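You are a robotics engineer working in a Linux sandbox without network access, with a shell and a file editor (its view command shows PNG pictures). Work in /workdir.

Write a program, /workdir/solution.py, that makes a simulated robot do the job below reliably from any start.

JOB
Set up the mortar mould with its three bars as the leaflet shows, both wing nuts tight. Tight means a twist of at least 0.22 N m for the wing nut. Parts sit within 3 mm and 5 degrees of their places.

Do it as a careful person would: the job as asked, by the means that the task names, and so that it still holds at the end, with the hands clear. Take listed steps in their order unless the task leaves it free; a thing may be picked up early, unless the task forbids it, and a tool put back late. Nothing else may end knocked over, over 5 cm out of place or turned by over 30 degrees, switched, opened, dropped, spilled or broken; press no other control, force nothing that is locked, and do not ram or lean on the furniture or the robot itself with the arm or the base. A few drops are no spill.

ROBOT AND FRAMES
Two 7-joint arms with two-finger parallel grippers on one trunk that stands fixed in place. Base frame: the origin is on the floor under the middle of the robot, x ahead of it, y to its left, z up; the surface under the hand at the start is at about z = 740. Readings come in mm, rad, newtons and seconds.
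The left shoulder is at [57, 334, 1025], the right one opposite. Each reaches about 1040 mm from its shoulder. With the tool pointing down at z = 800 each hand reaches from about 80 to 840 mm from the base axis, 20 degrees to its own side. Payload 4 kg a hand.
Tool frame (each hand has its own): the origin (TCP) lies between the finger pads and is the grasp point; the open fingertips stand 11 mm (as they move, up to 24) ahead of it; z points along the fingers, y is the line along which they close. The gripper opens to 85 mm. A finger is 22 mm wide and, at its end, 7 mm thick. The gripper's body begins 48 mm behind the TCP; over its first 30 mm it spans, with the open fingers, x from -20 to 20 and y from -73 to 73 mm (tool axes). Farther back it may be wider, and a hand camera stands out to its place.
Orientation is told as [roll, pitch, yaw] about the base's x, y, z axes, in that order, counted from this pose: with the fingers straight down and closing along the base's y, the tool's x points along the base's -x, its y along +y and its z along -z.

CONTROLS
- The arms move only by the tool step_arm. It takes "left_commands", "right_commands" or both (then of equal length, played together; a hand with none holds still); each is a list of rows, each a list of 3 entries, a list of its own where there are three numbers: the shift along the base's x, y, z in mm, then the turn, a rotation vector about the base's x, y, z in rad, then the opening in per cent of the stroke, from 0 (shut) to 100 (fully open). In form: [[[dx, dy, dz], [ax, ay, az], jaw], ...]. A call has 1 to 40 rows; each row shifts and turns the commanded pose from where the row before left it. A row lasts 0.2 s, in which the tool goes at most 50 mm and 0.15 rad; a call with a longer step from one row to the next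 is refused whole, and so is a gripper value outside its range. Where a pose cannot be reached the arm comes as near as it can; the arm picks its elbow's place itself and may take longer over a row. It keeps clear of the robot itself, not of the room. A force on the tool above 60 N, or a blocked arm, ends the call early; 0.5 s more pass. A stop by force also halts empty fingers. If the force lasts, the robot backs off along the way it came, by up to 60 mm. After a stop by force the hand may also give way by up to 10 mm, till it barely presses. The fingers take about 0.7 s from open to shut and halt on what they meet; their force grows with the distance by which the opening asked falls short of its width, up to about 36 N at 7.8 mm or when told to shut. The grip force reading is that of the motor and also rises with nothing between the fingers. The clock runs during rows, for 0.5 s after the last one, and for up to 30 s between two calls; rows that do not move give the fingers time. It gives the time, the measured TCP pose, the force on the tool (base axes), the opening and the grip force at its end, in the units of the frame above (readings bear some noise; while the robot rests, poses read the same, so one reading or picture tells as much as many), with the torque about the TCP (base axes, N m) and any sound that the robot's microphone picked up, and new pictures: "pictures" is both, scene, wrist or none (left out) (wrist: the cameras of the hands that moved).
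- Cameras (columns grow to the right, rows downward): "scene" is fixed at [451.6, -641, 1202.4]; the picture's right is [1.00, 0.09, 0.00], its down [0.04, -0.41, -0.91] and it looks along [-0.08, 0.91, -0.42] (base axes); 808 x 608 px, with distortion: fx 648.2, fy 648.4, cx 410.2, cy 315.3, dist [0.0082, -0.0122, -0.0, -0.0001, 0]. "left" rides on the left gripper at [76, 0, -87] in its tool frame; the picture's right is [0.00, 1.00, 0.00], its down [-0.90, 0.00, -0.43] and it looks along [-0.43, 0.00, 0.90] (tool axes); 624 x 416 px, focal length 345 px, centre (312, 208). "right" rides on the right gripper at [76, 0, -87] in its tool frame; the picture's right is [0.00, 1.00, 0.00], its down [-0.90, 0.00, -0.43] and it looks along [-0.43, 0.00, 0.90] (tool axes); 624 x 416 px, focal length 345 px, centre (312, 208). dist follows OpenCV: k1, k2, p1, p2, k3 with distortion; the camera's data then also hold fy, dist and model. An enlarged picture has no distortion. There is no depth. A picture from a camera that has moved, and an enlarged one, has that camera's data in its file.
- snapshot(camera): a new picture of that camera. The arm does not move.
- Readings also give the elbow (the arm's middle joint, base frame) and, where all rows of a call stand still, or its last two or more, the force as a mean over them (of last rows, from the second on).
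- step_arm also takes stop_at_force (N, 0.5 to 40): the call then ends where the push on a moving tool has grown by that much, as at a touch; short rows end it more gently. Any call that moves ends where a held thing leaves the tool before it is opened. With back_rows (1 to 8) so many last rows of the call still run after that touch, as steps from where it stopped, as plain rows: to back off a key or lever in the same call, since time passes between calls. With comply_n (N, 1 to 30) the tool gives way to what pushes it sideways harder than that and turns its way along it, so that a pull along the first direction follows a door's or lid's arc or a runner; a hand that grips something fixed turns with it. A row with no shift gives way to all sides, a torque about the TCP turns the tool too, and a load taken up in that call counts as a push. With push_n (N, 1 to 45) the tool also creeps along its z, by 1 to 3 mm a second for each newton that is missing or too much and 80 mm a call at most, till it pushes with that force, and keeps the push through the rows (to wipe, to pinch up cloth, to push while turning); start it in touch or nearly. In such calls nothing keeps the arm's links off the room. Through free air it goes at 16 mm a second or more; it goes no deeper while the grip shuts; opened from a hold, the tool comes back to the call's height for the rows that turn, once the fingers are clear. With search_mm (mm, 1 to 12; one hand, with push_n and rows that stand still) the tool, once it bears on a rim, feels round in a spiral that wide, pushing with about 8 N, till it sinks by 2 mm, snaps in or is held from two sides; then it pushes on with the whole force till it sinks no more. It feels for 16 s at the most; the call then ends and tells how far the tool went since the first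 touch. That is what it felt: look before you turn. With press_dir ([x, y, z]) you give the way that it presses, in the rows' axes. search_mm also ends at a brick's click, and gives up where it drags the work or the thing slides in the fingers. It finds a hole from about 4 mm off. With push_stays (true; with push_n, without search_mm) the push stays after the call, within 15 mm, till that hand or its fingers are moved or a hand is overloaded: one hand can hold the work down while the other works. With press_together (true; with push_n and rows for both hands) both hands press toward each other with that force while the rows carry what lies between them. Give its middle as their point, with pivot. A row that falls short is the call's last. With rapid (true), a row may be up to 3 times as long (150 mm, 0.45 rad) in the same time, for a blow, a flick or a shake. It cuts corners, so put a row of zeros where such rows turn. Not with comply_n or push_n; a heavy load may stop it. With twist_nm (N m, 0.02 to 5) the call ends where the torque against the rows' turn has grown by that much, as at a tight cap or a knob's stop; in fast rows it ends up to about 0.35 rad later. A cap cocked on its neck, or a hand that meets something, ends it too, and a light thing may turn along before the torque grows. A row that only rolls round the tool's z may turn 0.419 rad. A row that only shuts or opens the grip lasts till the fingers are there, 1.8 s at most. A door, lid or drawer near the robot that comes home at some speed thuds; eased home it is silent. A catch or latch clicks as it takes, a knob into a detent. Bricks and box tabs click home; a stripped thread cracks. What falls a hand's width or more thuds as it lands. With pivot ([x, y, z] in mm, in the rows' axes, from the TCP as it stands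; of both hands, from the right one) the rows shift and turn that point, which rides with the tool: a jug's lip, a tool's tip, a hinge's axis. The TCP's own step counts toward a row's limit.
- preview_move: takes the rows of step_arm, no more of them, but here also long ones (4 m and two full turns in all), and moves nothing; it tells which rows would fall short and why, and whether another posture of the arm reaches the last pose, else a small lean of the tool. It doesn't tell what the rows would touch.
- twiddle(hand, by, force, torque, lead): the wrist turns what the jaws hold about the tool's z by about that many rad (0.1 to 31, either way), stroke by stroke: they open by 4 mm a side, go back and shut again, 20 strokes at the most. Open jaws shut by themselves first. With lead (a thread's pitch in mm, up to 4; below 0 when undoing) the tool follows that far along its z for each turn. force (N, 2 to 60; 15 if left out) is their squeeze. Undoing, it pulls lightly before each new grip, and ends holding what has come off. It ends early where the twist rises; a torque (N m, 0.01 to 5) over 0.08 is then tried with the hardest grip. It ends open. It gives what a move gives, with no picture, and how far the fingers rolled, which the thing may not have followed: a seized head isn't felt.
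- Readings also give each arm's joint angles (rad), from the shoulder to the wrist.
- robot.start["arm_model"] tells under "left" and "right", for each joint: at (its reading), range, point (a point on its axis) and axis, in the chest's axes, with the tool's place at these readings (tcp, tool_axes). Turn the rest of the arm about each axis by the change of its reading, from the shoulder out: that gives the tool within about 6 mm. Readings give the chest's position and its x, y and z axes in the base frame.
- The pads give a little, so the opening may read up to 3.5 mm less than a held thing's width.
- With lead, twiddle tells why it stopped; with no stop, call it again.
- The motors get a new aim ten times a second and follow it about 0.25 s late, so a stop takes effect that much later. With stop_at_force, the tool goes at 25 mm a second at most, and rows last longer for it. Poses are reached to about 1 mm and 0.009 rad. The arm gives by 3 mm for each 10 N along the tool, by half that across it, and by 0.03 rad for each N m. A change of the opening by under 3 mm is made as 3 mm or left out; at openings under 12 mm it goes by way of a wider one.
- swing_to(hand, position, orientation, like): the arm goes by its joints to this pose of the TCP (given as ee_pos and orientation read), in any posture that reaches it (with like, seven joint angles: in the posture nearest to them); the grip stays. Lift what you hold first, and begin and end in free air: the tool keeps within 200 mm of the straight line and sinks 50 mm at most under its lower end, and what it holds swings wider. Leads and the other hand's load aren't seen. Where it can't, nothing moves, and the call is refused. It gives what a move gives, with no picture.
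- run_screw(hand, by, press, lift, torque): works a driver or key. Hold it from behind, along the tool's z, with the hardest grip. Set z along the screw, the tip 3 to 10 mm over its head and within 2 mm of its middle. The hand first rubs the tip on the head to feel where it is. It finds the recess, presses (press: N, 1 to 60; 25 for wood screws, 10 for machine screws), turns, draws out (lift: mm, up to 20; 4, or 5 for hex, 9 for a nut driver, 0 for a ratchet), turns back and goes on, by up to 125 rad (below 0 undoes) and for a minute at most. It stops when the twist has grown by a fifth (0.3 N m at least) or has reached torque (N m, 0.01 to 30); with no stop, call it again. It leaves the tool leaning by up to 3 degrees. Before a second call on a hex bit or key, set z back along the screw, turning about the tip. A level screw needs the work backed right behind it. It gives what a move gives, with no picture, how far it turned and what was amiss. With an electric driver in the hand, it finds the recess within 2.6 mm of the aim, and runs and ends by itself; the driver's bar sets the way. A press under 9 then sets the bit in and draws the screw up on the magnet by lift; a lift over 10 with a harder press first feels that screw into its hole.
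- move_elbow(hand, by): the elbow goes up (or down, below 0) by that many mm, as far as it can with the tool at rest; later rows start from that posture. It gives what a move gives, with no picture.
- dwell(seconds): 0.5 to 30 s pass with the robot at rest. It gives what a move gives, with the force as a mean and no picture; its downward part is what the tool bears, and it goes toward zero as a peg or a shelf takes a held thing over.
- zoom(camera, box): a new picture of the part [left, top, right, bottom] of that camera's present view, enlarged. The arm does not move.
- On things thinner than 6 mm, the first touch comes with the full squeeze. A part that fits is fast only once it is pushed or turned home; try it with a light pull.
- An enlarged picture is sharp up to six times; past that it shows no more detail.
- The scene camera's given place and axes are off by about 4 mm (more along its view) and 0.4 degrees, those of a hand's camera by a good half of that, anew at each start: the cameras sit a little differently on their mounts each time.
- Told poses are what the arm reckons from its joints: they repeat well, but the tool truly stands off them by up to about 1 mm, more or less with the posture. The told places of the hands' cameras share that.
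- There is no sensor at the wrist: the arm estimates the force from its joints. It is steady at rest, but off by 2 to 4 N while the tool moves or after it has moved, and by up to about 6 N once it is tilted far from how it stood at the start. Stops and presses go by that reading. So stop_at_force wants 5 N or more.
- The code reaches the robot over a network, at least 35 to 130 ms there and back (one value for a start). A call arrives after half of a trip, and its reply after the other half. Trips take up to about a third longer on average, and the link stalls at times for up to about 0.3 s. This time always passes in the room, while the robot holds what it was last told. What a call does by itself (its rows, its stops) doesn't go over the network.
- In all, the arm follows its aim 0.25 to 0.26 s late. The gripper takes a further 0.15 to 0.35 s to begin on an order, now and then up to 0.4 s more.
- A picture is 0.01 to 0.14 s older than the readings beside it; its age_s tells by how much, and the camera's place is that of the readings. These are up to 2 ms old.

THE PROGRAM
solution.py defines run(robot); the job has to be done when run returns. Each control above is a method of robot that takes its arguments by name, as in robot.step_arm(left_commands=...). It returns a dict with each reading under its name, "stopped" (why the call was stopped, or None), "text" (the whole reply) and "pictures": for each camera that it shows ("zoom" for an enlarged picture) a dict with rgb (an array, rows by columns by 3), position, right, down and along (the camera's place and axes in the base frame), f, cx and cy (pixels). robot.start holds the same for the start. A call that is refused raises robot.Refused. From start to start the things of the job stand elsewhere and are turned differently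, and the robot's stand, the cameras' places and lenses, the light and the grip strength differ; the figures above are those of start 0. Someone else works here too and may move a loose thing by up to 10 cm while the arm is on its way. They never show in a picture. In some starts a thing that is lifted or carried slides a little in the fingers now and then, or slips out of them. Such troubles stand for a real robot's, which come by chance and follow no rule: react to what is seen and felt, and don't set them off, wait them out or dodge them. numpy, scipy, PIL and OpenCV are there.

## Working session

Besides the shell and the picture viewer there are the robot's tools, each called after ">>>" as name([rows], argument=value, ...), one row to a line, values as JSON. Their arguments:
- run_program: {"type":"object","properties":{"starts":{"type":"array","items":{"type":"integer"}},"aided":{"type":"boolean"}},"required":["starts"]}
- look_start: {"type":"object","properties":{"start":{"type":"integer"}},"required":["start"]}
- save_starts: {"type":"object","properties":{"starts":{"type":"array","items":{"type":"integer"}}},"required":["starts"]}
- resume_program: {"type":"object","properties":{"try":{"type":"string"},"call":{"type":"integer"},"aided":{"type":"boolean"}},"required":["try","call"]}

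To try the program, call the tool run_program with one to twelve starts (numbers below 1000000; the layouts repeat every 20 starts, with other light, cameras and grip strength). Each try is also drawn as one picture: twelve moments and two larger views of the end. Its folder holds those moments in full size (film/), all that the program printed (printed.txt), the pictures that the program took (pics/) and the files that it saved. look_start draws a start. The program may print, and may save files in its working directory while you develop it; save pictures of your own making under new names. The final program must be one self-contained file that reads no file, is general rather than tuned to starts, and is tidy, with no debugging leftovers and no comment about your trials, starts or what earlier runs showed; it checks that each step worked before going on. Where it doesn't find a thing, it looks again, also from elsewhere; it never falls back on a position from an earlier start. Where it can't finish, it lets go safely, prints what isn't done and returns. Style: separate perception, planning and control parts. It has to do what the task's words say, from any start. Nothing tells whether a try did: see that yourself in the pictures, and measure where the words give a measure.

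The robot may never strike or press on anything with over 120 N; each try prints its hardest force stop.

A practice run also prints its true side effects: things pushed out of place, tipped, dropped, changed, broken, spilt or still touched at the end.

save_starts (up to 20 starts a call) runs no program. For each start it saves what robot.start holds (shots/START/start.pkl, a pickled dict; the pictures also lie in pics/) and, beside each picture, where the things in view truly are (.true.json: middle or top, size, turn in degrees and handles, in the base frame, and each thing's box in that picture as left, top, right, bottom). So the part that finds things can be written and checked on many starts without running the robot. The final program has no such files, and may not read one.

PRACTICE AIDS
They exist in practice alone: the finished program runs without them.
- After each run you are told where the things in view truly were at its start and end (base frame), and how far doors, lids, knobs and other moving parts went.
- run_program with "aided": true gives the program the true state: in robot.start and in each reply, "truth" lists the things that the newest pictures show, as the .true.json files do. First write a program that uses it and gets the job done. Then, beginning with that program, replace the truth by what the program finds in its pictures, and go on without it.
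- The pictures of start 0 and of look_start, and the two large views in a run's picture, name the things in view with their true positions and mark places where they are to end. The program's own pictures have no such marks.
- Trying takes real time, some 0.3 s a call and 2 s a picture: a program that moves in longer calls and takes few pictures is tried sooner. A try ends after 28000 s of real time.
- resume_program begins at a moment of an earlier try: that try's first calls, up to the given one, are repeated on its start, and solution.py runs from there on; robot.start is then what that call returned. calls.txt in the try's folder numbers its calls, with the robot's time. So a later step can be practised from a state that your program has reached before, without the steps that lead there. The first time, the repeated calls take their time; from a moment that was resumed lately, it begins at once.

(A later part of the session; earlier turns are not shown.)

View /tmp/last_037_start23.png

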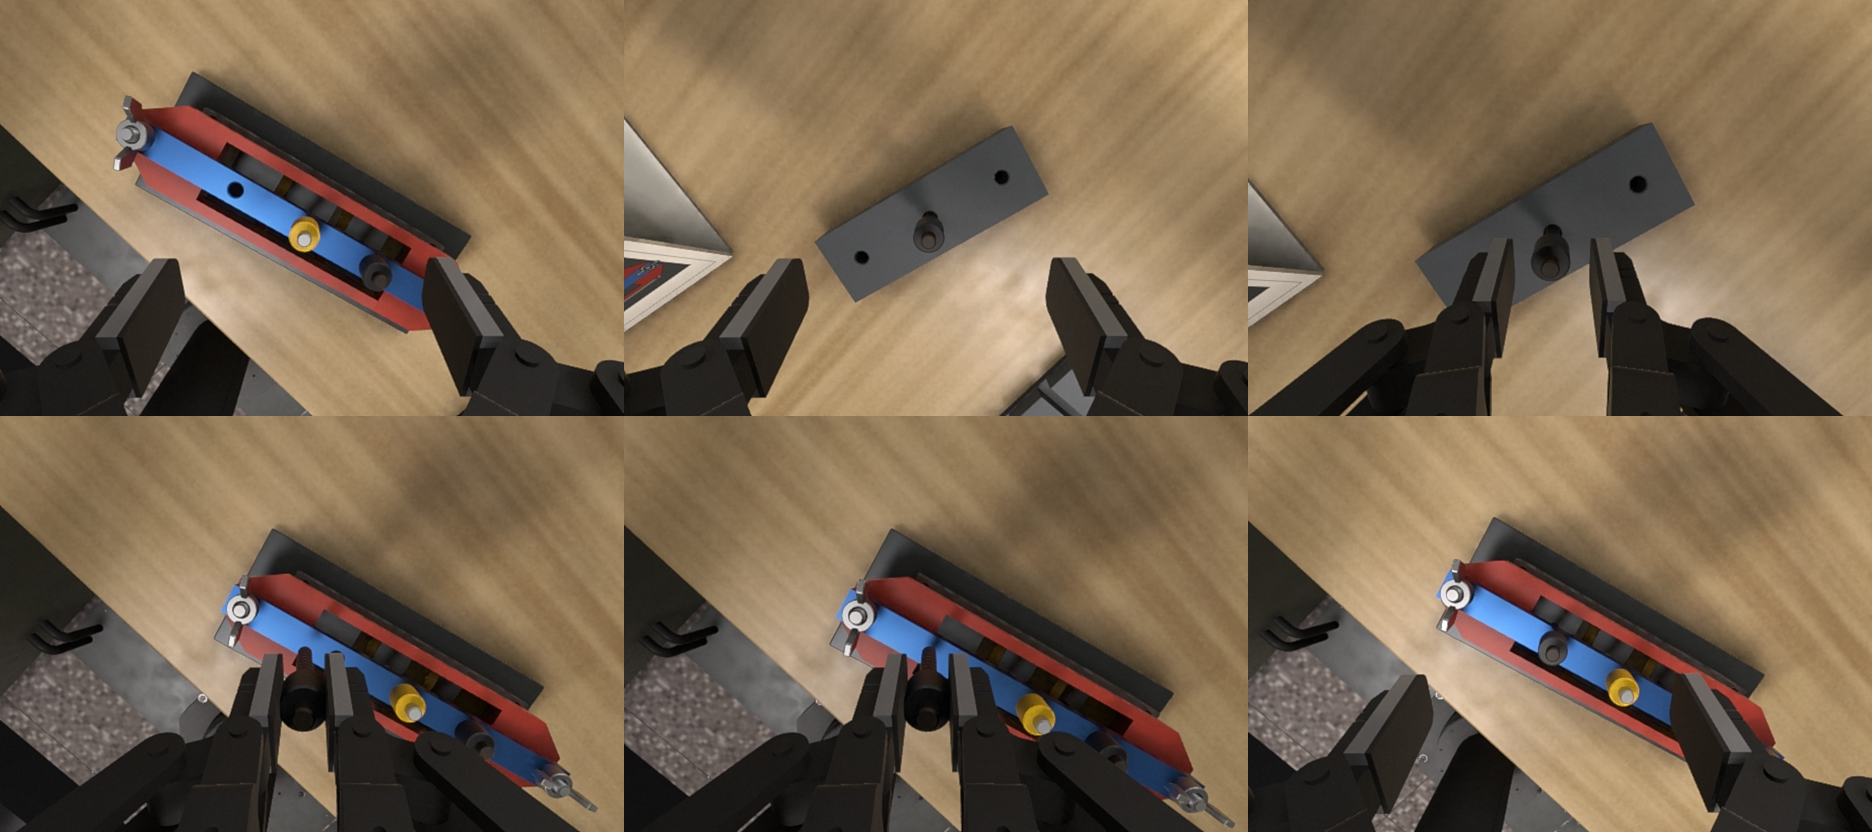

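View /tmp/last_037_start21.png

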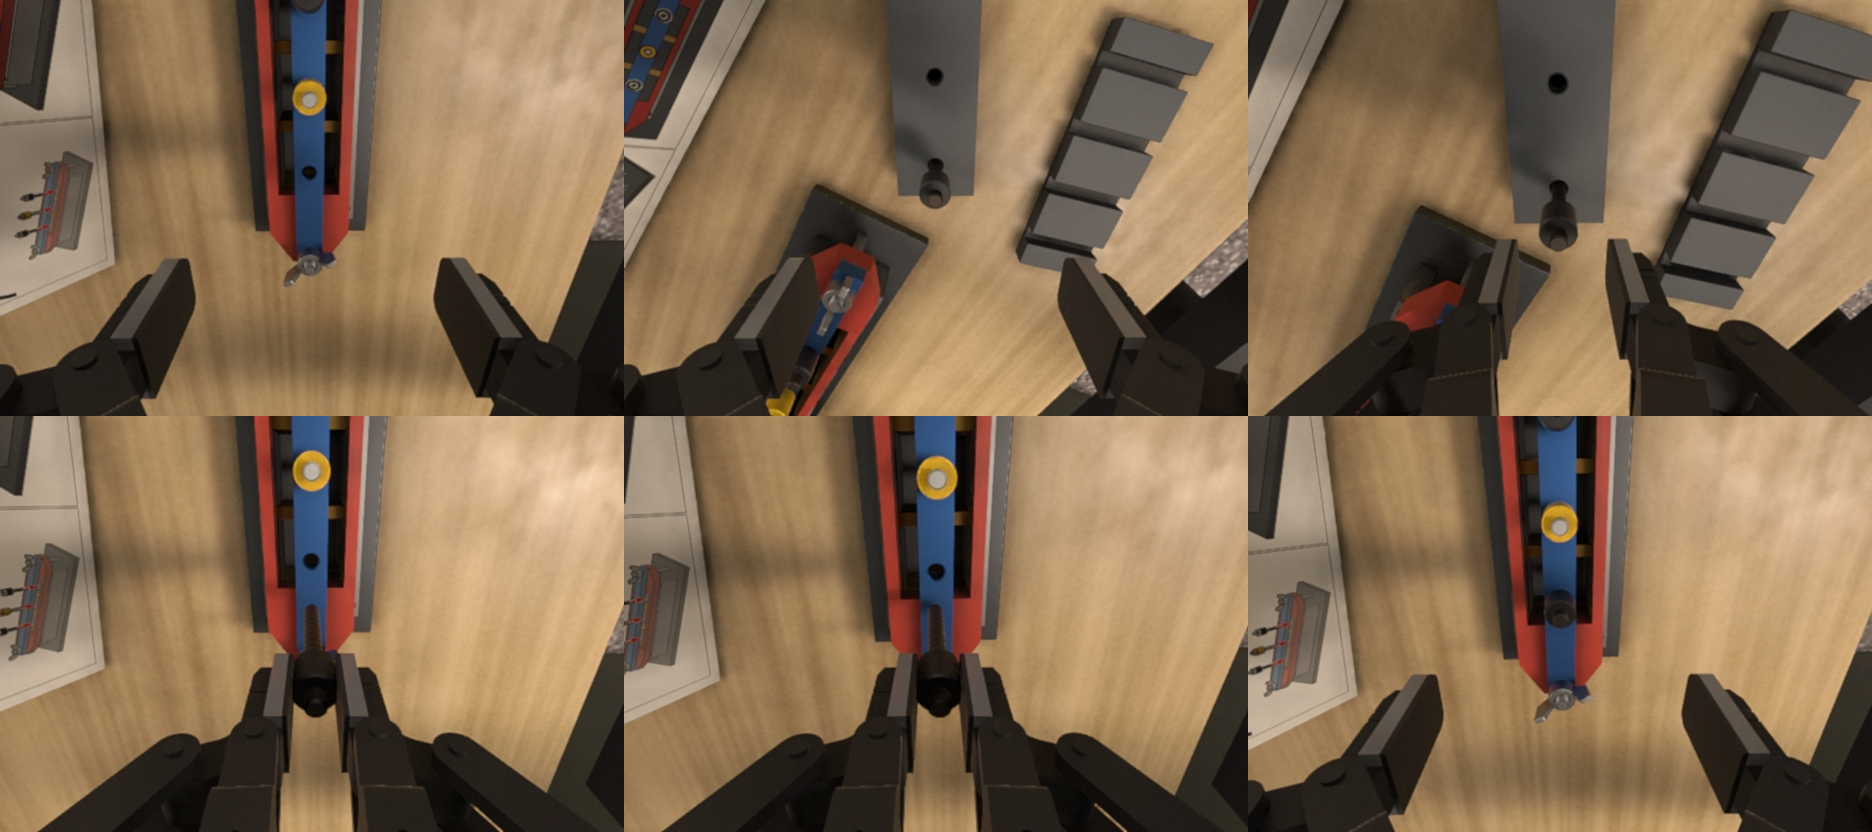

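```bash
cd /workdir; cat src/70_job.py src/90_main.py
```

```text
# ======================================================================================
# Control: the job
# ======================================================================================

STATIONS = {
    "left": [(400, 100, 90), (400, 310, 90), (400, 520, 90), (570, 560, 270), (570, 350, 270),
             (570, 140, 270)],
    "right": [(400, -330, 90), (400, -110, 90), (570, -70, 270), (570, -280, 270)],
}
ROUNDS = [(0, 0, 0), (70, -90, 90), (130, -30, 0), (0, -50, -90)]
SURVEY_HEIGHT = 1040.0
PARKED = {side: level(420, y, SURVEY_HEIGHT, np.pi) @ DOWN for side, y in (("left", 520), ("right", -460))}
TRIES = 14
RUN_DOWN, TIGHT = 9.2 * np.pi, 0.38
PROBES = [(0, 0), (0, 0), (1, 0), (-1, 0), (0, 1), (0, -1)]


class Job:
    def __init__(self, robot):
        self.arms = {side: Arm(robot, side) for side in ("left", "right")}
        self.reaches = {side: arm.reach for side, arm in self.arms.items()}
        self.bench = Bench()
        self.measurer = None

    # ---- moving about

    def room(self, *without):
        bench = self.bench
        things = [thing for thing in bench.things + bench.lost if thing.frame is not None and thing not in without]
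        return Room(things, bench.table, bench.left_edge + 40, bench.spots)

    def travel(self, arm, goal):
        """Takes the hand to the goal, with the other one out of its way."""
        for other in self.arms.values():
            parked = other.reach.eased(PARKED[other.side])
            if other is not arm and distance(other.aim, parked) > 50:
                self.go(other, parked)
        self.go(arm, goal)

    def go(self, arm, goal):
        load = arm.load.shape.solids_at(inverse(arm.hold)) if arm.load else ()
        opening = max(arm.opening, arm.jaw * FULL_OPENING / 100)
        poses = route(arm.reach, arm.aim, goal, arm.joints[6], self.room(arm.load), opening, load)
        if poses is None:
            raise Setback(f"the {arm.side} arm has no free way")
        for stage in np.array_split(poses, 1 + len(poses) // 12):
            arm.move(*stage)
            arm.keep_elbow_up()

    def hover(self, arm, tool, height):
        """Takes the open hand to the lowest free pose that is at least height above the given one."""
        room = self.room()
        for up in range(height, 400, 15):
            goal = arm.reach.eased(raised(tool, up))
            if room.clearance(goal, FULL_OPENING) > 14:
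                arm.set_jaws(FULL_OPENING)
                return self.travel(arm, goal)
        raise Setback(f"the {arm.side} hand has no room")

    # ---- finding things

    def survey(self, dx=0, dy=0, dyaw=0):
        """Pictures of the whole table from above."""
        views = []
        for side, stations in STATIONS.items():
            arm = self.arms[side]
            arm.set_jaws(FULL_OPENING)
            own = []
            for x, y, yaw in stations:
                self.travel(arm, arm.reach.eased(level(x + dx, y + dy, SURVEY_HEIGHT, (yaw + dyaw) * DEG) @ DOWN))
                own.append(arm.look())
                if not len(self.bench.spots):
                    arm.camera.wood = wood_colour(own)
                    self.bench.note_edge(own[-1])
                    for reach in self.reaches.values():
                        reach.leftmost = self.bench.left_edge - 110
            if not len(self.bench.spots):
                mount_from_pads(own)
            views += own
        return views

    def look_round(self, place, radius):
        """Searches the table round a place, from three sides; the hand leans toward a far one."""
        arm = min(self.arms.values(), key=lambda arm: np.linalg.norm(place - arm.reach.shoulder))
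        way = (place - arm.reach.shoulder) * (1, 1, 0)
        lean = turn(np.clip((np.linalg.norm(way) - 700) / 400, 0, 0.7) * np.cross(unit(way), Z))
        tools = [shift(*place[:2], self.bench.table) @ lean @ level(0, 0, 190, yaw * DEG) @ DOWN
                 for yaw in range(0, 360, 30)]
        views = []
        for roll in (-2.0, 0.0, 2.0):
            self.hover(arm, min(tools, key=lambda tool: abs(arm.reach.roll(tool) - roll)), 0)
            views.append(arm.look())
        self.bench.search(views, (place[:2] - radius, place[:2] + radius))

    def find(self, shapes):
        """Looks for what is lost, first where it was, until no thing of these shapes is missing."""
        def missing():
            return [thing.name for thing in bench.lost if thing.shape in shapes]

        bench = self.bench
        for thing in list(bench.lost):
            if thing in bench.lost and thing.frame is not None:
                self.look_round(thing.middle(), 160)
        for offsets in ROUNDS:
            if not missing():
                return
            views = self.survey(*offsets)
            if not len(bench.spots):
                bench.map_table(views)
            bench.revise(views, WORK_AREA)
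            for place in bench.hints(views) if missing() else ():
                if missing():
                    self.look_round(place, 70)
        if missing():
            raise Setback(f"the {missing()[0]} is not to be seen", TRIES // 2)

    def measure_mould(self, view, marks, spread=NEARBY):
        if not self.bench.follow_mould(marks, view, spread):
            raise Setback("the mould is not where it was")

    def measure_hold(self, arm, view):
        if not self.bench.follow_load(arm.load, arm.tool @ inverse(arm.hold), view):
            raise Setback(f"the {arm.load.name} is not seen between the fingers")
        arm.hold = inverse(arm.load.frame) @ arm.tool

    # ---- taking up and setting down

    def plan(self, things, rung):
        plans = [plan_transfer(self.reaches, thing, self.room(thing), *rung) for thing in things]
        return min(filter(None, plans), key=lambda plan: plan.cost, default=None)

    def rehearse(self, arm, plan):
        """Makes sure, before anything is gripped, that the arm can go the whole way."""
        start, end = plan.frame @ plan.grip.hold, plan.end @ plan.grip.hold
        way = [raised(start, plan.thing.lift()), raised(end, plan.entry)]
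        across = route(arm.reach, *way, arm.joints[6], self.room(plan.thing), plan.grip.width,
                       plan.thing.shape.solids_at(inverse(plan.grip.hold)))
        if across is None or not arm.can_follow([start, way[0], *across, end]):
            arm.reach.troubles.append(end)
            raise Setback(f"the {arm.side} arm cannot go that way with the {plan.thing.name}")

    def pick(self, plan):
        """Takes a thing up; gives the pose that it is to end in. Until it is held, the grip counts as a
        trouble, so that the next try prefers another."""
        arm, thing, grip = self.arms[plan.side], plan.thing, plan.grip
        thing.frame = plan.frame
        arm.reach.troubles.append(thing.frame @ grip.hold)
        self.hover(arm, thing.frame @ grip.hold, 70)
        self.rehearse(arm, plan)
        for height in (Room([thing]).overhead(thing.frame @ grip.hold), 0):
            if (not self.bench.follow(thing, arm.look()) or angle_between(plan.frame, thing.frame) > 0.45
                    or self.room(thing).clearance(thing.frame @ grip.hold, grip.opening) < -1.0):
                arm.reach.troubles.pop()
                raise Setback(f"the {thing.name} is not where it was")
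            arm.grip = grip
            arm.set_jaws(grip.opening)
            if not arm.move(raised(thing.frame @ grip.hold, height), pace=5, stop_at_force=10):
                self.bench.forget(thing)
                raise Setback(f"the hand met something on its way down to the {thing.name}")
        arm.work_jaws(0)
        if thing.shape is NUT and arm.opening < grip.width - 20:
            plan = rolled_on(plan)
            thing.frame, arm.grip = plan.frame, plan.grip
        if not arm.holding():
            self.bench.forget(thing)
            raise Setback(f"the fingers missed the {thing.name}")
        arm.reach.troubles.pop()
        lift = thing.lift()
        off_centre = (inverse(arm.tool) @ thing.frame @ arm.grip.hold)[1, 3]
        arm.load, arm.origin = thing, Thing(thing.shape, thing.frame, thing.holder, thing.seat)
        arm.hold = inverse(thing.frame) @ arm.tool @ shift(y=off_centre)
        thing.holder = thing.seat = None
        arm.move(raised(arm.aim, lift), pace=8)
        return plan.end

    def let_go(self, arm):
        """Opens the fingers and draws them up and away."""
        arm.load = None
        arm.work_jaws(arm.grip.release)
        arm.move(raised(arm.aim, self.room().overhead(arm.aim)), pace=15)
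        arm.set_jaws(FULL_OPENING)
        arm.move(arm.reach.eased(raised(arm.aim, 40)))

    def set_down(self, arm, goal):
        """Leaves the load as goal (a Thing) says."""
        entry = goal.lift()
        self.travel(arm, raised(goal.frame, entry + 5) @ arm.hold)
        for height in (entry - 8, 0):
            self.bench.follow_load(arm.load, arm.tool @ inverse(arm.hold), arm.look())
            arm.hold = inverse(arm.load.frame) @ arm.tool
            if not arm.move(raised(goal.frame, height) @ arm.hold, pace=2, stop_at_force=7):
                break
        if goal.holder and (arm.tool - goal.frame @ arm.hold)[2, 3] > 5:
            arm.feel_in(4)
        self.bench.put(arm.load, goal.frame, goal.holder, goal.seat)
        self.let_go(arm)

    def drag(self, thing):
        """Draws a thing that cannot be gripped into the open, by pressing on it with shut fingers."""
        plan = plan_drag(self.reaches, thing, self.room(thing))
        if plan is None:
            self.bench.forget(thing)
            raise Setback(f"the {thing.name} cannot be gripped where it lies")
        side, tool, move = plan
        arm = self.arms[side]
        self.hover(arm, tool, 50)
        if not self.bench.follow(thing, arm.look()):
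            raise Setback(f"the {thing.name} is not where it was")
        self.bench.forget(thing)
        arm.work_jaws(0)
        arm.move(raised(tool, 10), pace=5, stop_at_force=10)
        arm.move(raised(arm.aim, -14), pace=2, stop_at_force=6)
        arm.move(pose(move) @ arm.aim, pace=5, push_n=10, press_dir=[0, 0, -1])
        thing.frame, arm.aim = pose(move) @ thing.frame, arm.tool
        arm.move(raised(arm.aim, 30))

    def next_move(self, things, ladder):
        """A transfer of one of the things to a place on the ladder's last rung from which the first
        can be reached, rung by rung. A rung is its places, the height of entry and the grips to use."""
        while plan := self.plan(things, ladder[-1]):
            if len(ladder) == 1 or any(self.next_move([Thing(plan.thing.shape, plan.end)], ladder[:rungs])
                                       for rungs in range(1, len(ladder))):
                return plan
            ladder[-1][0].pop(plan.goal)
        return None

    def rearrange(self, things, seats):
        """Moves one of the things so that it is a step nearer to the seats (the ladder's first rung)."""
        shape, ladder = things[0].shape, [seats]
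        as_it_lies = squared(shape, shape.laid(things[0].frame))
        for rest, grips_on in [*((rest, any_grips) for rest in RESTS[shape]), (as_it_lies, scant_grips)]:
            ladder.append((self.room().resting_places(shape, rest, things[0].middle()), 20, grips_on))
            if plan := self.next_move(things, ladder):
                return self.set_down(self.arms[plan.side], Thing(shape, self.pick(plan)))
        self.drag(things[0])

    def free_hands(self):
        """Puts back what is still held, draws the hands up and parks them."""
        for arm in self.arms.values():
            if arm.load and arm.holding():
                self.set_down(arm, arm.origin)
            if arm.load:
                arm.load.frame = arm.tool @ inverse(arm.hold)
                self.bench.forget(arm.load)
            if arm.jaw < 100:
                self.let_go(arm)
            if arm.aim[2, 3] < SURVEY_HEIGHT - 40:
                with suppress(Setback):
                    arm.move(arm.reach.eased(raised(arm.aim, SURVEY_HEIGHT - arm.aim[2, 3])))
        for side in ("right", "left"):
            arm = self.arms[side]
            with suppress(Setback):
                arm.swing(arm.reach.eased(PARKED[side]))

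    # ---- building in

    def fetch(self, step):
        """Picks up a part for the step so that it can be built in; gives the arm and the seat."""
        bench = self.bench
        for _ in range(6):
            self.find((BASE, step.shape))
            parts = bench.next_up(step.shape)
            goals = [raised(bench.base.frame @ seat, step.entry - step.depth) for seat in step.seats]
            seats = (goals, step.depth + 20, building_grips)
            if plan := self.plan(parts, seats):
                arm = self.arms[plan.side]
                if self.measurer is not arm:
                    self.hover(arm, plan.end @ plan.grip.hold, 70)
                    self.measure_mould(arm.look(), KIT)
                    self.measurer = arm
                self.pick(plan)
                return arm, step.seats[plan.goal]
            self.rearrange(parts, seats)
        raise Setback(f"no hand can bring the {step.shape.name} to its place")

    def insert(self, arm, step, seat):
        """Lowers the load into the seat, as far as the fingers have room to go along."""
        def above(height, spot=(0, 0)):
            return raised(self.bench.base.frame @ shift(*spot) @ seat, height) @ arm.hold

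        def height():
            return arm.tool[2, 3] - above(0)[2, 3]

        arm.load.holder, arm.load.seat = self.bench.base, seat
        self.travel(arm, above(step.entry + 18, step.vantage))
        room, low = self.room(arm.load), step.entry - step.depth
        while low > 0 and room.clearance(above(low - 1), arm.grip.release) > 2.5:
            low -= 1
        for probe in PROBES:
            for spot in (step.vantage, probe):
                view = arm.look()
                self.measure_hold(arm, view)
                self.measure_mould(view, step.marks, NEARBY / 2)
                arm.trim(above(step.entry + 3, spot))
            arm.aim = above(step.entry + 3, probe)
            arm.move(above(low or -2, probe), pace=2, stop_at_force=8)
            if height() > step.entry - 4:
                arm.feel_in(2)
            short, beyond = step.entry - 4 > height() > step.entry - step.depth + 3, low and height() < low - 1
            if short or beyond:
                arm.move(raised(arm.aim, low - height()), pace=2, stop_at_force=20)
            if height() < step.entry - step.depth + 3:
                return
            arm.move(above(step.entry + 4, probe), above(step.entry + 4, step.vantage), pace=5)
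        raise Setback(f"the {step.shape.name} does not go in")

    def inspect(self, part, marks):
        """How far the part stands above its seat."""
        arm = self.measurer
        if distance(arm.aim, part.frame) > 200:
            self.hover(arm, max((part.frame @ grip.hold for grip in GRIPS[part.shape] if not grip.cost),
                                key=lambda tool: -abs(arm.reach.roll(tool))), 70)
        view = arm.look()
        self.measure_mould(view, marks)
        height = self.bench.above_seat(part, view)
        if height is None:
            raise Setback(f"the {part.name} is not in its place")
        return height

    def build_in(self, step):
        bench = self.bench
        self.find((BASE, step.shape))
        part, placed = bench.seated(step.shape, step.seats[0]), False
        if part is None:
            arm, seat = self.fetch(step)
            part, placed = arm.load, True
            self.insert(arm, step, seat)
            bench.put(part, bench.base.frame @ seat, bench.base, seat)
            self.let_go(arm)
        height = self.inspect(part, step.marks)
        if height > (step.entry - step.depth + 3 if part.shape is NUT else 6):
            bench.put(part, part.frame)
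            raise Setback(f"the {part.name} stands {height:.0f} mm above its seat")
        if part.shape is NUT and placed:
            self.screw(self.measurer, part, RUN_DOWN, np.pi)

    def screw(self, arm, nut, angle, piece):
        """Turns a nut on by its boss, a piece at a time, until it is tight or the angle is done.

        The twist is what the hand feels at the end of a piece, less what it feels once it is open.
        """
        arm.grip = GRIPS[NUT][0]
        aligned = raised(self.bench.base.frame @ nut.seat, 1) @ arm.grip.hold
        start = plan_strokes(arm.reach, self.room(nut), aligned)
        stroke, turned, twist = (yaw_of(start) - yaw_of(aligned)) % np.pi, 0.0, 0.0
        self.hover(arm, start @ turn(stroke * Z), 40)
        arm.set_jaws(CLEAR_OF_WINGS)
        if not arm.move(start @ turn(stroke * Z), pace=5, stop_at_force=10):
            raise Setback("the hand met something on its way down to the wing nut")
        while turned < angle and twist < TIGHT:
            if stroke > np.pi - 0.2:
                arm.roll(-np.pi)
                arm.keep_elbow_up()
                stroke -= np.pi
                arm.trim(start @ turn(stroke * Z))
            arm.work_jaws(0)
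            if not arm.holding():
                self.bench.refute(nut)
                raise Setback("the fingers missed the wing nut")
            before, push = yaw_of(arm.aim), {"push_n": 5} if piece > 1 and turned < np.pi else {}
            if not arm.roll(min(piece, np.pi - stroke), piece / 16, twist_nm=TIGHT - 0.03, **push):
                arm.roll(0.05)
            step = wrap(before - yaw_of(arm.aim) - 1) + 1
            twist = arm.moment[2]
            arm.work_jaws(CLEAR_OF_WINGS)
            twist -= arm.moment[2]
            stroke, turned = stroke + step, turned + step
        self.let_go(arm)
        return twist

    def tighten(self):
        """Both nuts are nearly down by now; one tightened alone would lever the far end up."""
        self.find((BASE, NUT))
        for step in STEPS:
            if step.shape is NUT and not self.bench.seated(NUT, step.seats[0]):
                self.build_in(step)
        nuts = sorted(self.bench.mould((NUT,)), key=lambda nut: distance(nut.frame, self.measurer.aim))
        for nut in nuts + nuts[:1]:
            self.inspect(nut, (BASE, FRAME, GUIDE))
            if self.screw(self.measurer, nut, 2 * RUN_DOWN, np.pi / 4) < TIGHT:
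                raise Setback("a wing nut does not come tight")
        for nut in nuts:
            if self.inspect(nut, (BASE, FRAME, GUIDE)) > 3:
                raise Setback("a wing nut is stuck above the guide")

    # ---- the whole job

    def tasks(self):
        tasks = [(step.title, partial(self.build_in, step)) for step in STEPS]
        tasks.insert(-len(BAR_HOLES), ("both wing nuts tight", self.tighten))
        return tasks

    def carry_out(self, title, task):
        tries = 0
        while tries < TRIES:
            try:
                if tries or not self.bench.things:
                    self.free_hands()
                task()
                return True
            except Setback as setback:
                print(f"Setback with {title}: {setback}.")
                tries += setback.tries
        return False

    def withdraw(self):
        for _ in range(3):
            try:
                return self.free_hands()
            except Setback as setback:
                print(f"Setback with clearing the hands: {setback}.")


def run(robot):
    job = Job(robot)
    tasks = job.tasks()
    while tasks and job.carry_out(*tasks[0]):
        tasks.pop(0)
    job.withdraw()
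    print("Not done: " + "; ".join(title for title, _ in tasks) if tasks else "The mould is set up.")
```

```bash
cd /workdir; wc -l src/*; head -c 1500 runs/037_start23/calls.txt; ls runs/037_start23
```

```text
   130 src/10_geometry.py
   175 src/20_shapes.py
   125 src/25_models.py
   191 src/30_vision.py
   120 src/35_search.py
   151 src/37_strays.py
   362 src/40_bench.py
   391 src/50_planning.py
   130 src/60_arm.py
   413 src/70_job.py
     9 src/90_main.py
  2197 total
1 7.1 s swing_to
2 14.9 s swing_to
3 18.4 s step_arm
4 21.4 s step_arm
5 21.6 s snapshot
6 24.8 s step_arm
7 25.0 s snapshot
8 28.1 s step_arm
9 28.2 s snapshot
10 32.9 s step_arm
11 37.1 s step_arm
12 37.2 s snapshot
13 40.0 s step_arm
14 40.1 s snapshot
15 43.2 s step_arm
16 43.3 s snapshot
17 46.6 s step_arm
18 49.5 s step_arm
19 52.9 s step_arm
20 56.3 s step_arm
21 56.5 s snapshot
22 59.7 s step_arm
23 59.9 s snapshot
24 64.5 s step_arm
25 68.8 s step_arm
26 70.2 s move_elbow
27 70.3 s snapshot
28 73.4 s step_arm
29 73.5 s snapshot
30 107.0 s step_arm
31 110.0 s step_arm
32 113.0 s step_arm
33 116.1 s step_arm
34 116.2 s snapshot
35 120.5 s step_arm
36 125.1 s step_arm
37 129.4 s step_arm
38 131.2 s move_elbow
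39 131.6 s preview_move
40 131.7 s snapshot
41 134.4 s step_arm
42 134.5 s snapshot
43 137.0 s step_arm
44 138.8 s step_arm
45 140.3 s step_arm
46 144.9 s step_arm
47 149.5 s step_arm
48 153.9 s step_arm
49 155.3 s move_elbow
50 155.5 s snapshot
51 157.0 s step_arm
52 158.2 s step_arm
53 159.5 s step_arm
54 159.6 s snapshot
55 160.9 s step_arm
56 162.2 s step_arm
57 163.4 s step_arm
58 166.1 s step_arm
59 167.5 s step_arm
60 169.2 s step_arm
61 170.9 s step_arm
62 171.0 s snapshot
63 175.7 s step_arm
64 179.9 s step_arm
65 180.1 s preview_move
66 180.2 s snapshot
67 182.9 s step_arm
68 183.1 s snapshot
69 185.6 s step_arm
70 187.2 s step_arm
71 188.6 s step_arm
72 191.9 s step_arm
73 192.1 s snapshot
74 193.6 s step_arm
75 193.7 s snapshot
76 197.2 s step_arm
77 19calls.txt
film
film.png
pics
printed.txt
solution.py
```

```bash
cd /workdir; cat src/50_planning.py src/60_arm.py
```

```text
# ======================================================================================
# Planning: reach, clearance, routes and grips
# ======================================================================================

DOWN = pose(axes=np.diag([-1.0, 1.0, -1.0]))


def raised(frame, height):
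    return shift(z=height) @ frame


class Reach:
    """Where an arm's wrist can go, with the elbow up and leaning a little outward."""

    UPPER_ARM, FOREARM, HAND = 420.8, 314.4, 309.5
    LEAN = 10 * DEG

    def __init__(self, start, side):
        chest = pose(start["chest position"], np.array(start["chest axes"]).T)
        self.shoulder = apply(chest, start["arm_model"][side]["point"][1])
        self.sign = 1 if side == "left" else -1
        self.leftmost = abs(self.shoulder[1])
        self.troubles = []

    def wrist(self, tool):
        """The wrist's distance from the shoulder, its bend and the axis that it bends about."""
        way = tool[:3, 3] - self.HAND * tool[:3, 2] - self.shoulder
        span, ahead = np.linalg.norm(way), unit(way)
        up = unit(Z - ahead * ahead[2])
        outward = np.cos(self.LEAN) * up + self.sign * np.sin(self.LEAN) * np.cross(up, ahead)
        cosine = np.clip((self.UPPER_ARM ** 2 + span ** 2 - self.FOREARM ** 2)
                         / (2 * self.UPPER_ARM * span), -1, 1)
        elbow = self.UPPER_ARM * (cosine * ahead + np.sqrt(1 - cosine ** 2) * outward)
        forearm = unit(way - elbow)
        return span, np.arccos(forearm @ tool[:3, 2]), unit(np.cross(forearm, tool[:3, 2]))

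    def roll(self, tool):
        """The last joint's angle about the tool's z; it cannot pass through half a turn."""
        hinge = self.wrist(tool)[2]
        return np.arctan2(-hinge @ tool[:3, 0], -hinge @ tool[:3, 1])

    def sag(self, tool, elbow):
        """How much higher the elbow could stand with the tool where it is."""
        ahead = unit(tool[:3, 3] - self.HAND * tool[:3, 2] - self.shoulder)
        spoke = elbow - self.shoulder - ahead * ((elbow - self.shoulder) @ ahead)
        return np.linalg.norm(spoke) * np.linalg.norm(ahead[:2]) - spoke[2]

    def strain(self, tool):
        """0 for an easy pose, 1 at the edge of what the arm can do; more where it has had trouble."""
        span, bend, _ = self.wrist(tool)
        across = max(-self.sign * (tool[1, 3] - back * tool[1, 2]) for back in (0, self.HAND))
        troubles = sum(distance(tool, other) < 80 and angle_between(tool, other) < 0.3 for other in self.troubles)
        return 0.4 * troubles + max(0.0, (span - 640) / 85, (320 - span) / 65, (bend - 1.7) / 0.3, (0.7 - bend) / 0.45,
                                    (abs(self.roll(tool)) - 2.5) / 0.75, (across - 210) / 150)

    def path(self, start, goal, joint):
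        """Poses on the way, turning the way round that the last joint allows."""
        first = self.roll(start)
        first = self.sign * joint + wrap(first - self.sign * joint)
        last = self.roll(goal)
        tilt = np.cross(start[:3, 2], goal[:3, 2])
        tilt = unit(tilt) * np.arctan2(np.linalg.norm(tilt), start[:3, 2] @ goal[:3, 2])
        count = 2 + int(distance(start, goal) / 60 + (abs(last - first) + np.linalg.norm(tilt)) / 0.3)
        poses = []
        for part in np.arange(1, count + 1) / count:
            tool = turn(part * tilt) @ start
            tool[:3, 3] = start[:3, 3] + part * (goal[:3, 3] - start[:3, 3])
            poses.append(tool @ turn((first + part * (last - first) - self.roll(tool)) * Z))
        return poses

    def eased(self, tool):
        """The pose, moved sideways as far as it takes to bring it well within reach."""
        tool = shift(y=min(0.0, self.leftmost - tool[1, 3])) @ tool
        way = tool[:3, 3] - self.HAND * tool[:3, 2] - self.shoulder
        span = np.clip(np.linalg.norm(way), 300.0, 712.0)
        outward = np.sqrt(max(span ** 2 - way[2] ** 2, 0.0)) - np.linalg.norm(way[:2])
        return pose(outward * unit(way * (1, 1, 0))) @ tool


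@lru_cache(maxsize=None)
def hand_solids(opening):
    """The hand's bodies, each with the berth that it is to be given."""
    return ([(solid, 0.0) for solid in finger_solids(opening)]
            + [(solid, 5.0) for solid in WRIST_SOLIDS])


class Room:
    """The free room above the table and short of its left end, between the given things."""

    BRUSH = 1.2  # Fingertips may come this much nearer to a level top than to an edge.

    def __init__(self, things, table=-np.inf, left_end=np.inf, spots=None):
        self.table, self.left_end, self.spots = table, left_end, spots
        self.points = np.vstack([thing.skin() for thing in things] + [(0, 0, 0)])
        self.big = [solid for thing in things for solid in thing.solids()
                    if np.ptp(solid.corners, axis=0)[:2].min() > 40]

    def clearance(self, tool, opening, load=()):
        """How far the hand, with its load (solids in the tool frame), is from touching anything."""
        bodies = hand_solids(round(opening)) + [(solid, 0.0) for solid in load]
        points = apply(inverse(tool), self.points[np.abs(self.points - tool[:3, 3]).max(axis=1) < 260])
        corners = apply(tool, np.vstack([solid.corners for solid, _ in bodies]))
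        berths = np.concatenate([[berth - self.BRUSH] * len(solid.corners) for solid, berth in bodies])
        least = min(60.0, (corners[:, 2] - self.table - berths).min(), self.left_end - corners[:, 1].max(),
                    *((big.gap(corners) - berths).min() for big in self.big))
        for solid, berth in bodies:
            low, high = solid.corners.min(axis=0) - 30, solid.corners.max(axis=0) + 30
            near = points[np.all((points > low) & (points < high), axis=1)]
            least = min(least, solid.gap(near).min(initial=60.0) - berth)
        return least

    def overhead(self, tool):
        """How far the tool has to rise to have its fingers well above all that is near them."""
        near = np.linalg.norm((self.points - tool[:3, 3])[:, :2], axis=1) < 45
        return 30.0 + self.points[near, 2].max(initial=tool[2, 3]) - tool[2, 3]

    def resting_places(self, shape, rest, near):
        """Poses in which a shape can be left on one of the handiest of the bare spots."""
        spots = self.spots
        gaps = np.array([np.linalg.norm((self.points - spot)[:, :2], axis=1).min() for spot in spots])
        cost = (np.linalg.norm(spots - near, axis=1) / 300 + np.maximum(110 - gaps, 0) / 20
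                + np.linalg.norm((spots[:, :2] - (450, 50)) / (150, 400), axis=1) ** 2)
        frames = []
        for _ in range(6):
            spot = spots[np.argmin(cost)]
            cost += 2 * np.exp(-np.sum((spots - spot) ** 2, axis=1) / 70 ** 2)
            frames += [level(*spot, yaw * DEG) @ rest for yaw in range(0, 360, 30)]
        return [frame for frame in frames
                if min(solid.gap(self.points).min() for solid in shape.solids_at(frame)) > 20]


def in_steps(poses, step=25.0):
    """The poses with others between them."""
    result = []
    for start, goal in zip(poses, poses[1:]):
        count = 1 + int(max(distance(start, goal), 140 * angle_between(start, goal)) / step)
        for part in np.arange(1, count + 1) / count:
            result.append(pose(place_of(start) + part * (place_of(goal) - place_of(start)),
                               (turn(part * turn_between(start, goal)) @ start)[:3, :3]))
    return result


def route(reach, start, goal, joint, room, opening, load=()):
    """Up, across and down, as low as leaves everything a good berth. None if there is no such way."""
    for height in min(start[2, 3], goal[2, 3]) + np.array([0, 15, 30, 50, 75, 100, 130, 170, 220, 280, 340]):
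        first, last = (reach.eased(raised(end, max(0.0, height - end[2, 3]))) for end in (start, goal))
        across = [first] + [reach.eased(tool) for tool in reach.path(first, last, joint)]
        if all(room.clearance(tool, opening, load) > 12 for tool in in_steps(across)):
            return [raised(start, min(20.0, first[2, 3] - start[2, 3])), *across,
                    raised(goal, min(20.0, last[2, 3] - goal[2, 3])), goal]
    return None


@dataclass
class Grip:
    """hold is the tool's pose in the thing's frame; the jaws come at the opening. In a grip that is
    not firm the thing may pivot, and so is not to be turned over."""
    hold: np.ndarray
    width: float
    opening: float
    cost: float
    firm: bool = True

    @property
    def release(self):
        return min(self.opening, self.width + 8.0)


def pinch(centre, yaw, tilt, width, floor):
    """The tool round the centre, closing across the yaw, leaning by the tilt about the line that
    it closes along, and as deep as brings the pads' lowest corner to the height floor."""
    tool = level(*centre, yaw) @ DOWN @ turn(tilt * Y)
    corner = centre[2] + fingertip(width) * tool[2, 2] - 11.0 * abs(tool[2, 0])
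    return tool @ shift(z=(floor - corner) / tool[2, 2])


def top_grips(width, height, floor, yaws, offsets=(0,), tilts=(0, 10, 20, 30), spare=16.0):
    return [Grip(pinch((side * offset, 0, height), yaw * DEG, lean * tilt * DEG, width, floor),
                 width, width + spare, offset / 40 + tilt / 25)
            for yaw in yaws for offset in offsets for side in ((-1, 1) if offset else (1,))
            for tilt in tilts for lean in ((-1, 1) if tilt else (1,))]


GRIPS = {
    WALL: top_grips(12.0, 28, 15, (0, 180), (0, 20, 40)),
    DIVIDER: top_grips(8.0, 34, 27, (90, 270), tilts=(0, 10, 20)),
    FRAME: top_grips(56.0, 10, 4, (0, 180), (0, 20, 40)),
    GUIDE: top_grips(18.0, 8, 3, (0, 180), (0, 20, 40)),
    NUT: top_grips(2 * BOSS_RADIUS, 8, 3, (0, 180), tilts=(0,), spare=14.0),
    **dict.fromkeys(BARS, top_grips(17.0, 68, 61, range(0, 360, 30), tilts=(0, 15, 30))),
}

# Where else a part can be pinched: a point between the pads, the way they close and its width there.
PINCHES = {
    WALL: [((x, 0, 20), *across) for x in (0, -30, 30) for across in ((Y, 12.0), (Z, 40.0))],
    DIVIDER: [((0, 0, 26), Y, 46.7), ((0, 0, 32), X, 7.7)]
    + [((0, 6 * side, 20), Z, 39.8) for side in (-1, 1)] + [((0, 16 * side, 20), X, 7.7) for side in (-1, 1)],
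    FRAME: [((x, 0, 8), Y, 56.0) for x in (0, -40, 40)]
    + [((0, 24.5 * side, 8), *across) for side in (-1, 1) for across in ((Y, 7.0), (Z, 16.0))],
    GUIDE: [((x, 0, 6), *across) for x in (0, -30, 30, -65, 65) for across in ((Y, 18.0), (Z, 12.0))],
    NUT: [((0, 0, 18), X, 39.6), ((0, 0, 6), Y, 2 * BOSS_RADIUS), ((0, 0, 9), Z, 19.5)],
    **dict.fromkeys(BARS, [((0, 0, 67), turn(angle * DEG * Z)[:3, 0], 17.0) for angle in range(0, 180, 30)]),
}
LEANS = (0, -15, 15, -30, 30, -40, 40, -45, 45, -50, 50, -58, 58)

# The ways to leave a part on the table; a regrip in each of them leads on to an earlier one.
RESTS = {
    WALL: [pose(), on_end(WALL), LYING_WALL, LYING_WALL @ turn(np.pi * Z)],
    DIVIDER: [pose(), LYING_DIVIDER],
    FRAME: [pose(), on_end(FRAME), shift(0, 8, 28) @ ON_SIDE],
    GUIDE: [pose(), on_end(GUIDE), LYING_GUIDE],
    NUT: [pose(), LYING_NUT],
    **dict.fromkeys(BARS, [LYING_BAR]),
}


def building_grips(thing):
    """Grips that leave room for the fingers when the part is in the mould."""
    return GRIPS[thing.shape] + (free_grips(thing) if thing.shape in BARS else [])


def any_grips(thing):
    return GRIPS[thing.shape] + free_grips(thing)


def scant_grips(thing):
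    """Grips for a tight corner: the jaws open less, and the pads take less of the thing."""
    def bite(hold, width):
        pad = lattice((10, 2), 0, (8, 2), 0, 0, 0)[:, :3] + (fingertip(width) - 9) * Z
        return min(sum(np.sum(solid.gap(apply(hold, pad + side * (width / 2 - 2) * Y)) < 0)
                       for solid in thing.shape.solids) for side in (-1, 1))

    grips = []
    for grip, across, back in itertools.product(any_grips(thing), (0, -7, 7), range(0, 28, 3)):
        hold = grip.hold @ shift(x=across, z=-back)
        if 5 <= (taken := bite(hold, grip.width)) <= (30 if back else np.inf):
            grips.append(Grip(hold, grip.width, grip.width + 6, grip.cost + 8 / taken, False))
    return grips


def free_grips(thing, spare=12.0):
    """Grips on a thing however it lies, with the pads' low corner round the pinch's point and as
    deep as stays above the thing's underside."""
    grips, skin, own = [], thing.skin(), Room([thing])
    for (contact, axis, width), side in itertools.product(PINCHES[thing.shape], (-1, 1)):
        point, closing = apply(thing.frame, contact), side * thing.frame[:3, :3] @ axis
        if abs(closing[2]) > 0.7:
            continue
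        ahead = unit(closing * closing[2] - Z)
        floor = skin[np.linalg.norm((skin - point)[:, :2], axis=1) < width / 2 + 14, 2].min() + 0.2
        tips = np.vstack([solid.corners for opening in (width, width + spare) for solid in finger_solids(opening)])
        for lean in LEANS:
            tool = pose(point, np.column_stack([np.cross(closing, ahead), closing, ahead])) @ turn(lean * DEG * Y)
            tool = tool @ shift(x=np.sign(tool[2, 0]) * min(6.0, abs(lean) / 5), z=-fingertip(width))
            depth = min(10.0, (floor - apply(tool, tips)[:, 2].min()) / tool[2, 2])
            tool = tool @ shift(z=depth)
            if depth > -2.0 and own.clearance(tool, width + spare) > 1.0:
                cost = 0.5 + np.linalg.norm(contact[:2]) / 15 + max(0.0, 3.0 - depth) / 6
                grips.append(Grip(inverse(thing.frame) @ tool, width, width + spare, cost, contact[0] == 0))
    return grips


@dataclass
class Transfer:
    """Which hand takes which thing, seen as lying in the frame, with which grip, and to which of
    the poses that it may end in: the goal's index, the pose itself and the height of entry."""
    thing: Thing
    frame: np.ndarray
    side: str
    grip: Grip
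    cost: float
    goal: int = None
    end: np.ndarray = None
    entry: float = None


def plan_transfer(reaches, thing, room, goals, entry, grips_on):
    """The easiest way to take the thing up and to set it down from entry above one of the goals."""
    def strain(side, frame, grip, height):
        tool = frame @ grip.hold
        height = max(height, apply(frame, shape.skin)[:, 2].max() + 30 - tool[2, 3])
        most = max(reaches[side].strain(raised(tool, up)) for up in (0, height))
        return 2 * most ** 2 if most < 1 else np.inf

    def cramp(tool, grip, wide):
        """What it costs that the hand has little room; without end if it has none."""
        least = min(room.clearance(raised(tool, up), opening)
                    for up, opening in ((0, grip.width), (0, wide), (20, wide)))
        return max(0.0, 2.4 - least) if least > 0.8 else np.inf

    takes, shape = [], thing.shape
    for frame in likenesses(shape, thing.frame) if goals else ():
        for grip in grips_on(Thing(shape, frame)):
            tool = frame @ grip.hold
            leans = 1 + np.array([tool[2, 2], (goals[0] @ grip.hold)[2, 2]])
            if leans.max() < 0.52 and (grip.firm or frame[2, :3] @ goals[0][2, :3] > 0.7):
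                cost = grip.cost + 3 * leans @ leans + cramp(tool, grip, grip.opening)
                takes += [Transfer(thing, frame, side, grip, cost + strain(side, frame, grip, thing.lift()))
                          for side in reaches]
    best, least = None, np.inf
    for take in sorted(takes, key=lambda take: take.cost):
        for index, goal in enumerate(goals):
            if take.cost >= least:
                return best
            cost = take.cost + strain(take.side, goal, take.grip, entry)
            if cost < least:
                cost += cramp(goal @ take.grip.hold, take.grip, take.grip.release)
            if cost < least:
                best, least = replace(take, cost=cost, goal=index, end=goal, entry=entry), cost
    return best


def rolled_on(plan):
    """The plan for a lying nut that, pinched by its wings, has rolled on until the pads met its boss."""
    quarter = turn(np.pi / 2 * Z)
    grip = replace(plan.grip, hold=inverse(quarter) @ plan.grip.hold, width=2 * BOSS_RADIUS)
    return replace(plan, frame=plan.thing.frame @ quarter, end=plan.end @ quarter, grip=grip)


def plan_drag(reaches, thing, room):
    """Which hand can press on the thing with shut fingers, from where, and the shift that draws
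    it farthest into the open. None if there is no such way."""
    def gap(move):
        return min(solid.gap(room.points - move).min() for solid in thing.solids())

    def free(side, tool, move):
        return all(reaches[side].strain(tool) < 0.9 and room.clearance(tool, 0) > 1.5
                   for tool in (raised(tool, 20), tool, pose(move / 2) @ tool, pose(move) @ tool))

    def top_over(point):
        shares = [solid.entry(point + 500 * Z, point[None])[0] for solid in thing.solids()]
        return point + 500 * (1 - min(shares)) * Z

    moves = [length * turn(angle * DEG * Z)[:3, 0] for length in (40, 80) for angle in range(0, 360, 20)]
    moves = [move for move in moves if min(gap(part * move) for part in (0.1, 0.3, 0.6, 1)) > min(gap(0), 1) - 1
             and np.linalg.norm(room.spots - thing.middle() - move, axis=1).min() < 120]
    inner = [solid.corners.mean(axis=0) for solid in thing.solids()] + list(apply(thing.frame, thing.shape.core))
    spots = [top_over(point) for point in sorted(inner, key=lambda point: np.linalg.norm(point - thing.middle()))]
    own = Room([thing])
    presses = [level(*spot, yaw * DEG) @ DOWN @ turn(lean * DEG * Y) @ shift(x=11 * np.sign(lean), z=-fingertip(0))
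               for lean in (0, -20, 20, -35, 35) for spot in spots for yaw in range(0, 360, 30)]
    presses = [tool for tool in presses if own.clearance(raised(tool, 5), 0) > 0 and room.clearance(tool, 0) > 1.5]
    moves.sort(key=lambda move: np.linalg.norm(move) / 20 - min(gap(move), 50))
    return next(((side, tool, move) for move in moves[:8] for tool in presses for side in reaches
                 if free(side, tool, move)), None)


CLEAR_OF_WINGS = 48.0


def plan_strokes(reach, room, tool):
    """The tool, turned about its z to where it has most ease and room for half a turn onward."""
    def trouble(start):
        least = min(room.clearance(raised(start, 4) @ turn(angle * Z), CLEAR_OF_WINGS)
                    for angle in np.linspace(0, np.pi, 7))
        off = abs(reach.roll(start) + np.pi / 2)
        return off + max(0.0, 6.0 - least) + 100 * (off > 1.1)
    return min((tool @ turn(angle * DEG * Z) for angle in range(0, 360, 10)), key=trouble)


@dataclass
class Step:
    """One part to build in. Its seats, in the base's frame, are all equally right; the marks are
    the parts that show where they are. It meets the mould at entry above its seat, and may be let
    go once it is depth further in. On the way it is looked at over the spot vantage, counted from the seat."""
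    title: str
    shape: Shape
    seats: list
    marks: tuple
    entry: float
    depth: float
    vantage: tuple = (0, 0)


def seats_at(x, z, ways=2):
    return [level(x, 0, z, way * 2 * np.pi / ways) for way in range(ways)]


BESIDE_HOLE = (20, 0)  # A bar's tip cannot be told from the dark hole behind it.
STEPS = (
    [Step("a wall on its pins", WALL, [level(0, y, PLATE_TOP, yaw)], (BASE,), 12, 12)
     for y, yaw in ((PIN_Y, np.pi), (-PIN_Y, 0))]
    + [Step("a divider in its grooves", DIVIDER, seats_at(x, PLATE_TOP), (WALL,), 40, 18) for x in GROOVES]
    + [Step("the hopper frame", FRAME, seats_at(0, WALL_TOP), (BASE, WALL), 44, 44),
       Step("the bar guide", GUIDE, seats_at(0, FRAME_TOP), (BASE, FRAME), 28, 28)]
    + [Step("a wing nut on its stud", NUT, seats_at(x, GUIDE_TOP, 12), (BASE, FRAME, GUIDE), 16, 9.5)
       for x in (-STUD_X, STUD_X)]
    + [Step(f"the {shape.name} in its hole", shape, seats_at(x, GUIDE_TOP - COLLAR_LOW, 12), (GUIDE,), 58, 40,
            BESIDE_HOLE) for shape, x in zip((BLACK_BAR, YELLOW_BAR, BLACK_BAR), BAR_HOLES)])

# ======================================================================================
# Control: one arm with its gripper and camera
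# ======================================================================================

ROW_SHIFT, ROW_TURN, ROLL_TURN, MOST_ROWS = 40.0, 0.14, 0.4, 40
USUAL_POSTURE = [0.0, 0.4, 0.0, 1.5, 0.0, 1.3, 0.0]


class Setback(Exception):
    """A step did not work out; it may be tried again. tries is how many of the step's this uses up."""

    def __init__(self, reason, tries=1):
        super().__init__(reason)
        self.tries = tries


class Arm:
    def __init__(self, robot, side):
        self.robot, self.side = robot, side
        self.reach = Reach(robot.start, side)
        self.read(robot.start)
        self.aim, self.jaw = self.tool, 100.0
        self.load = self.grip = self.hold = self.origin = None
        picture = robot.start["pictures"][side]
        axes = np.column_stack([picture[key] for key in ("right", "down", "along")])
        told = pose(picture["position"], Rotation.from_matrix(axes).as_matrix())
        self.camera = Camera(inverse(self.tool) @ told)

    def read(self, reply):
        value = lambda name: reply[f"{self.side}_{name}"]
        axes = Rotation.from_euler("xyz", value("orientation")).as_matrix()
        self.tool = pose(value("ee_pos"), axes) @ DOWN
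        self.joints, self.elbow = np.array(value("joint angles")), np.array(value("elbow"))
        self.opening, self.moment = value("opening"), np.array(value("moment"))
        self.stopped, self.text = reply["stopped"], reply["text"]

    def call(self, control, **arguments):
        try:
            self.read(getattr(self.robot, control)(**arguments))
        except self.robot.Refused as refusal:
            raise Setback(f"the {self.side} arm refused: {refusal}") from None

    def swing(self, goal):
        """Goes by the joints, and ends with the elbow up."""
        angles = Rotation.from_matrix((goal @ inverse(DOWN))[:3, :3]).as_euler("xyz")
        self.call("swing_to", hand=self.side, position=place_of(goal).tolist(), orientation=angles.tolist(),
                  like=USUAL_POSTURE)
        self.aim = self.tool

    def keep_elbow_up(self):
        """The elbow drifts outward as the arm works, and would come near what stands beside it."""
        sag = self.reach.sag(self.tool, self.elbow)
        if sag > 20:
            self.call("move_elbow", hand=self.side, by=float(sag - 3))

    def rows(self, poses, pace=ROW_SHIFT, swing=ROW_TURN):
        rows, last = [], self.aim
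        for goal in poses:
            move, spin = goal[:3, 3] - last[:3, 3], turn_between(last, goal)
            count = max(1, int(np.ceil(max(np.linalg.norm(move) / pace,
                                           np.linalg.norm(spin) / swing) - 1e-6)))
            rows += [[(move / count).tolist(), (spin / count).tolist(), self.jaw]] * count
            last = goal
        return rows

    def play(self, rows, **options):
        """Runs the rows. Tells whether they ran to their end, and not to a touch or twist asked for."""
        for first in range(0, len(rows), MOST_ROWS):
            part = rows[first:first + MOST_ROWS]
            self.call("step_arm", **{f"{self.side}_commands": part}, **options)
            short, dropped = "out of reach" in self.text, self.load and not self.holding()
            if short:
                self.reach.troubles.append(self.tool)
            if self.stopped or short or dropped:
                self.aim = self.tool
                if dropped or short or not {"stop_at_force", "twist_nm", "search_mm"} & set(options):
                    reason = f"the {self.load.name} slipped out" if dropped else self.stopped or "out of reach"
                    raise Setback(f"the {self.side} arm stopped: {reason}")
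                return False
            for move, spin, _ in part:
                self.aim = pose(self.aim[:3, 3] + move, (turn(spin) @ self.aim)[:3, :3])
        return True

    def can_follow(self, poses):
        """Whether the arm could go through the poses from where it is; nothing moves."""
        rows = self.rows(poses[::-1 - len(poses) // MOST_ROWS][::-1], np.inf, np.pi)
        with suppress(self.robot.Refused):
            return "fall short" not in self.robot.preview_move(**{f"{self.side}_commands": rows})["text"]
        return True

    def holding(self):
        return abs(self.opening - self.grip.width + 1.0) < 4.0 and "left the tool" not in (self.stopped or "")

    def move(self, *poses, pace=ROW_SHIFT, swing=ROW_TURN, **options):
        """Goes through the poses and waits at the last one until the arm has settled."""
        return self.play(self.rows([*poses, poses[-1], poses[-1]], pace, swing), **options)

    def trim(self, goal):
        """Moves until the measured pose is as near to the goal as the arm's steps allow."""
        for _ in range(3):
            if (np.abs(goal[:3, 3] - self.tool[:3, 3]).max() < 0.6
                    and np.abs(turn_between(self.tool, goal)).max() < 0.006):
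                break
            self.aim = self.tool
            self.move(goal, pace=10)

    def rest(self, rows=2, **options):
        return self.play([[[0, 0, 0], [0, 0, 0], self.jaw]] * rows, **options)

    def feel_in(self, radius):
        """Feels for the hole round the spot where the load bears, and lowers it in."""
        self.rest(3, push_n=8, search_mm=radius, press_dir=[0, 0, -1])
        self.aim = self.tool

    def set_jaws(self, opening):
        self.jaw = float(np.clip(100 * opening / FULL_OPENING, 0, 100))

    def work_jaws(self, opening):
        self.set_jaws(opening)
        self.rest(3)

    def roll(self, angle, pace=ROLL_TURN, **options):
        """Turns about the tool's z, clockwise as seen from behind."""
        count = int(np.ceil(abs(angle) / pace))
        return self.play([[[0, 0, 0], (self.aim[:3, 2] * angle / count).tolist(), self.jaw]] * count, **options)

    def look(self):
        picture = self.robot.snapshot(camera=self.side)["pictures"][self.side]
        return View(picture, self.tool, self.camera, self.opening)
```

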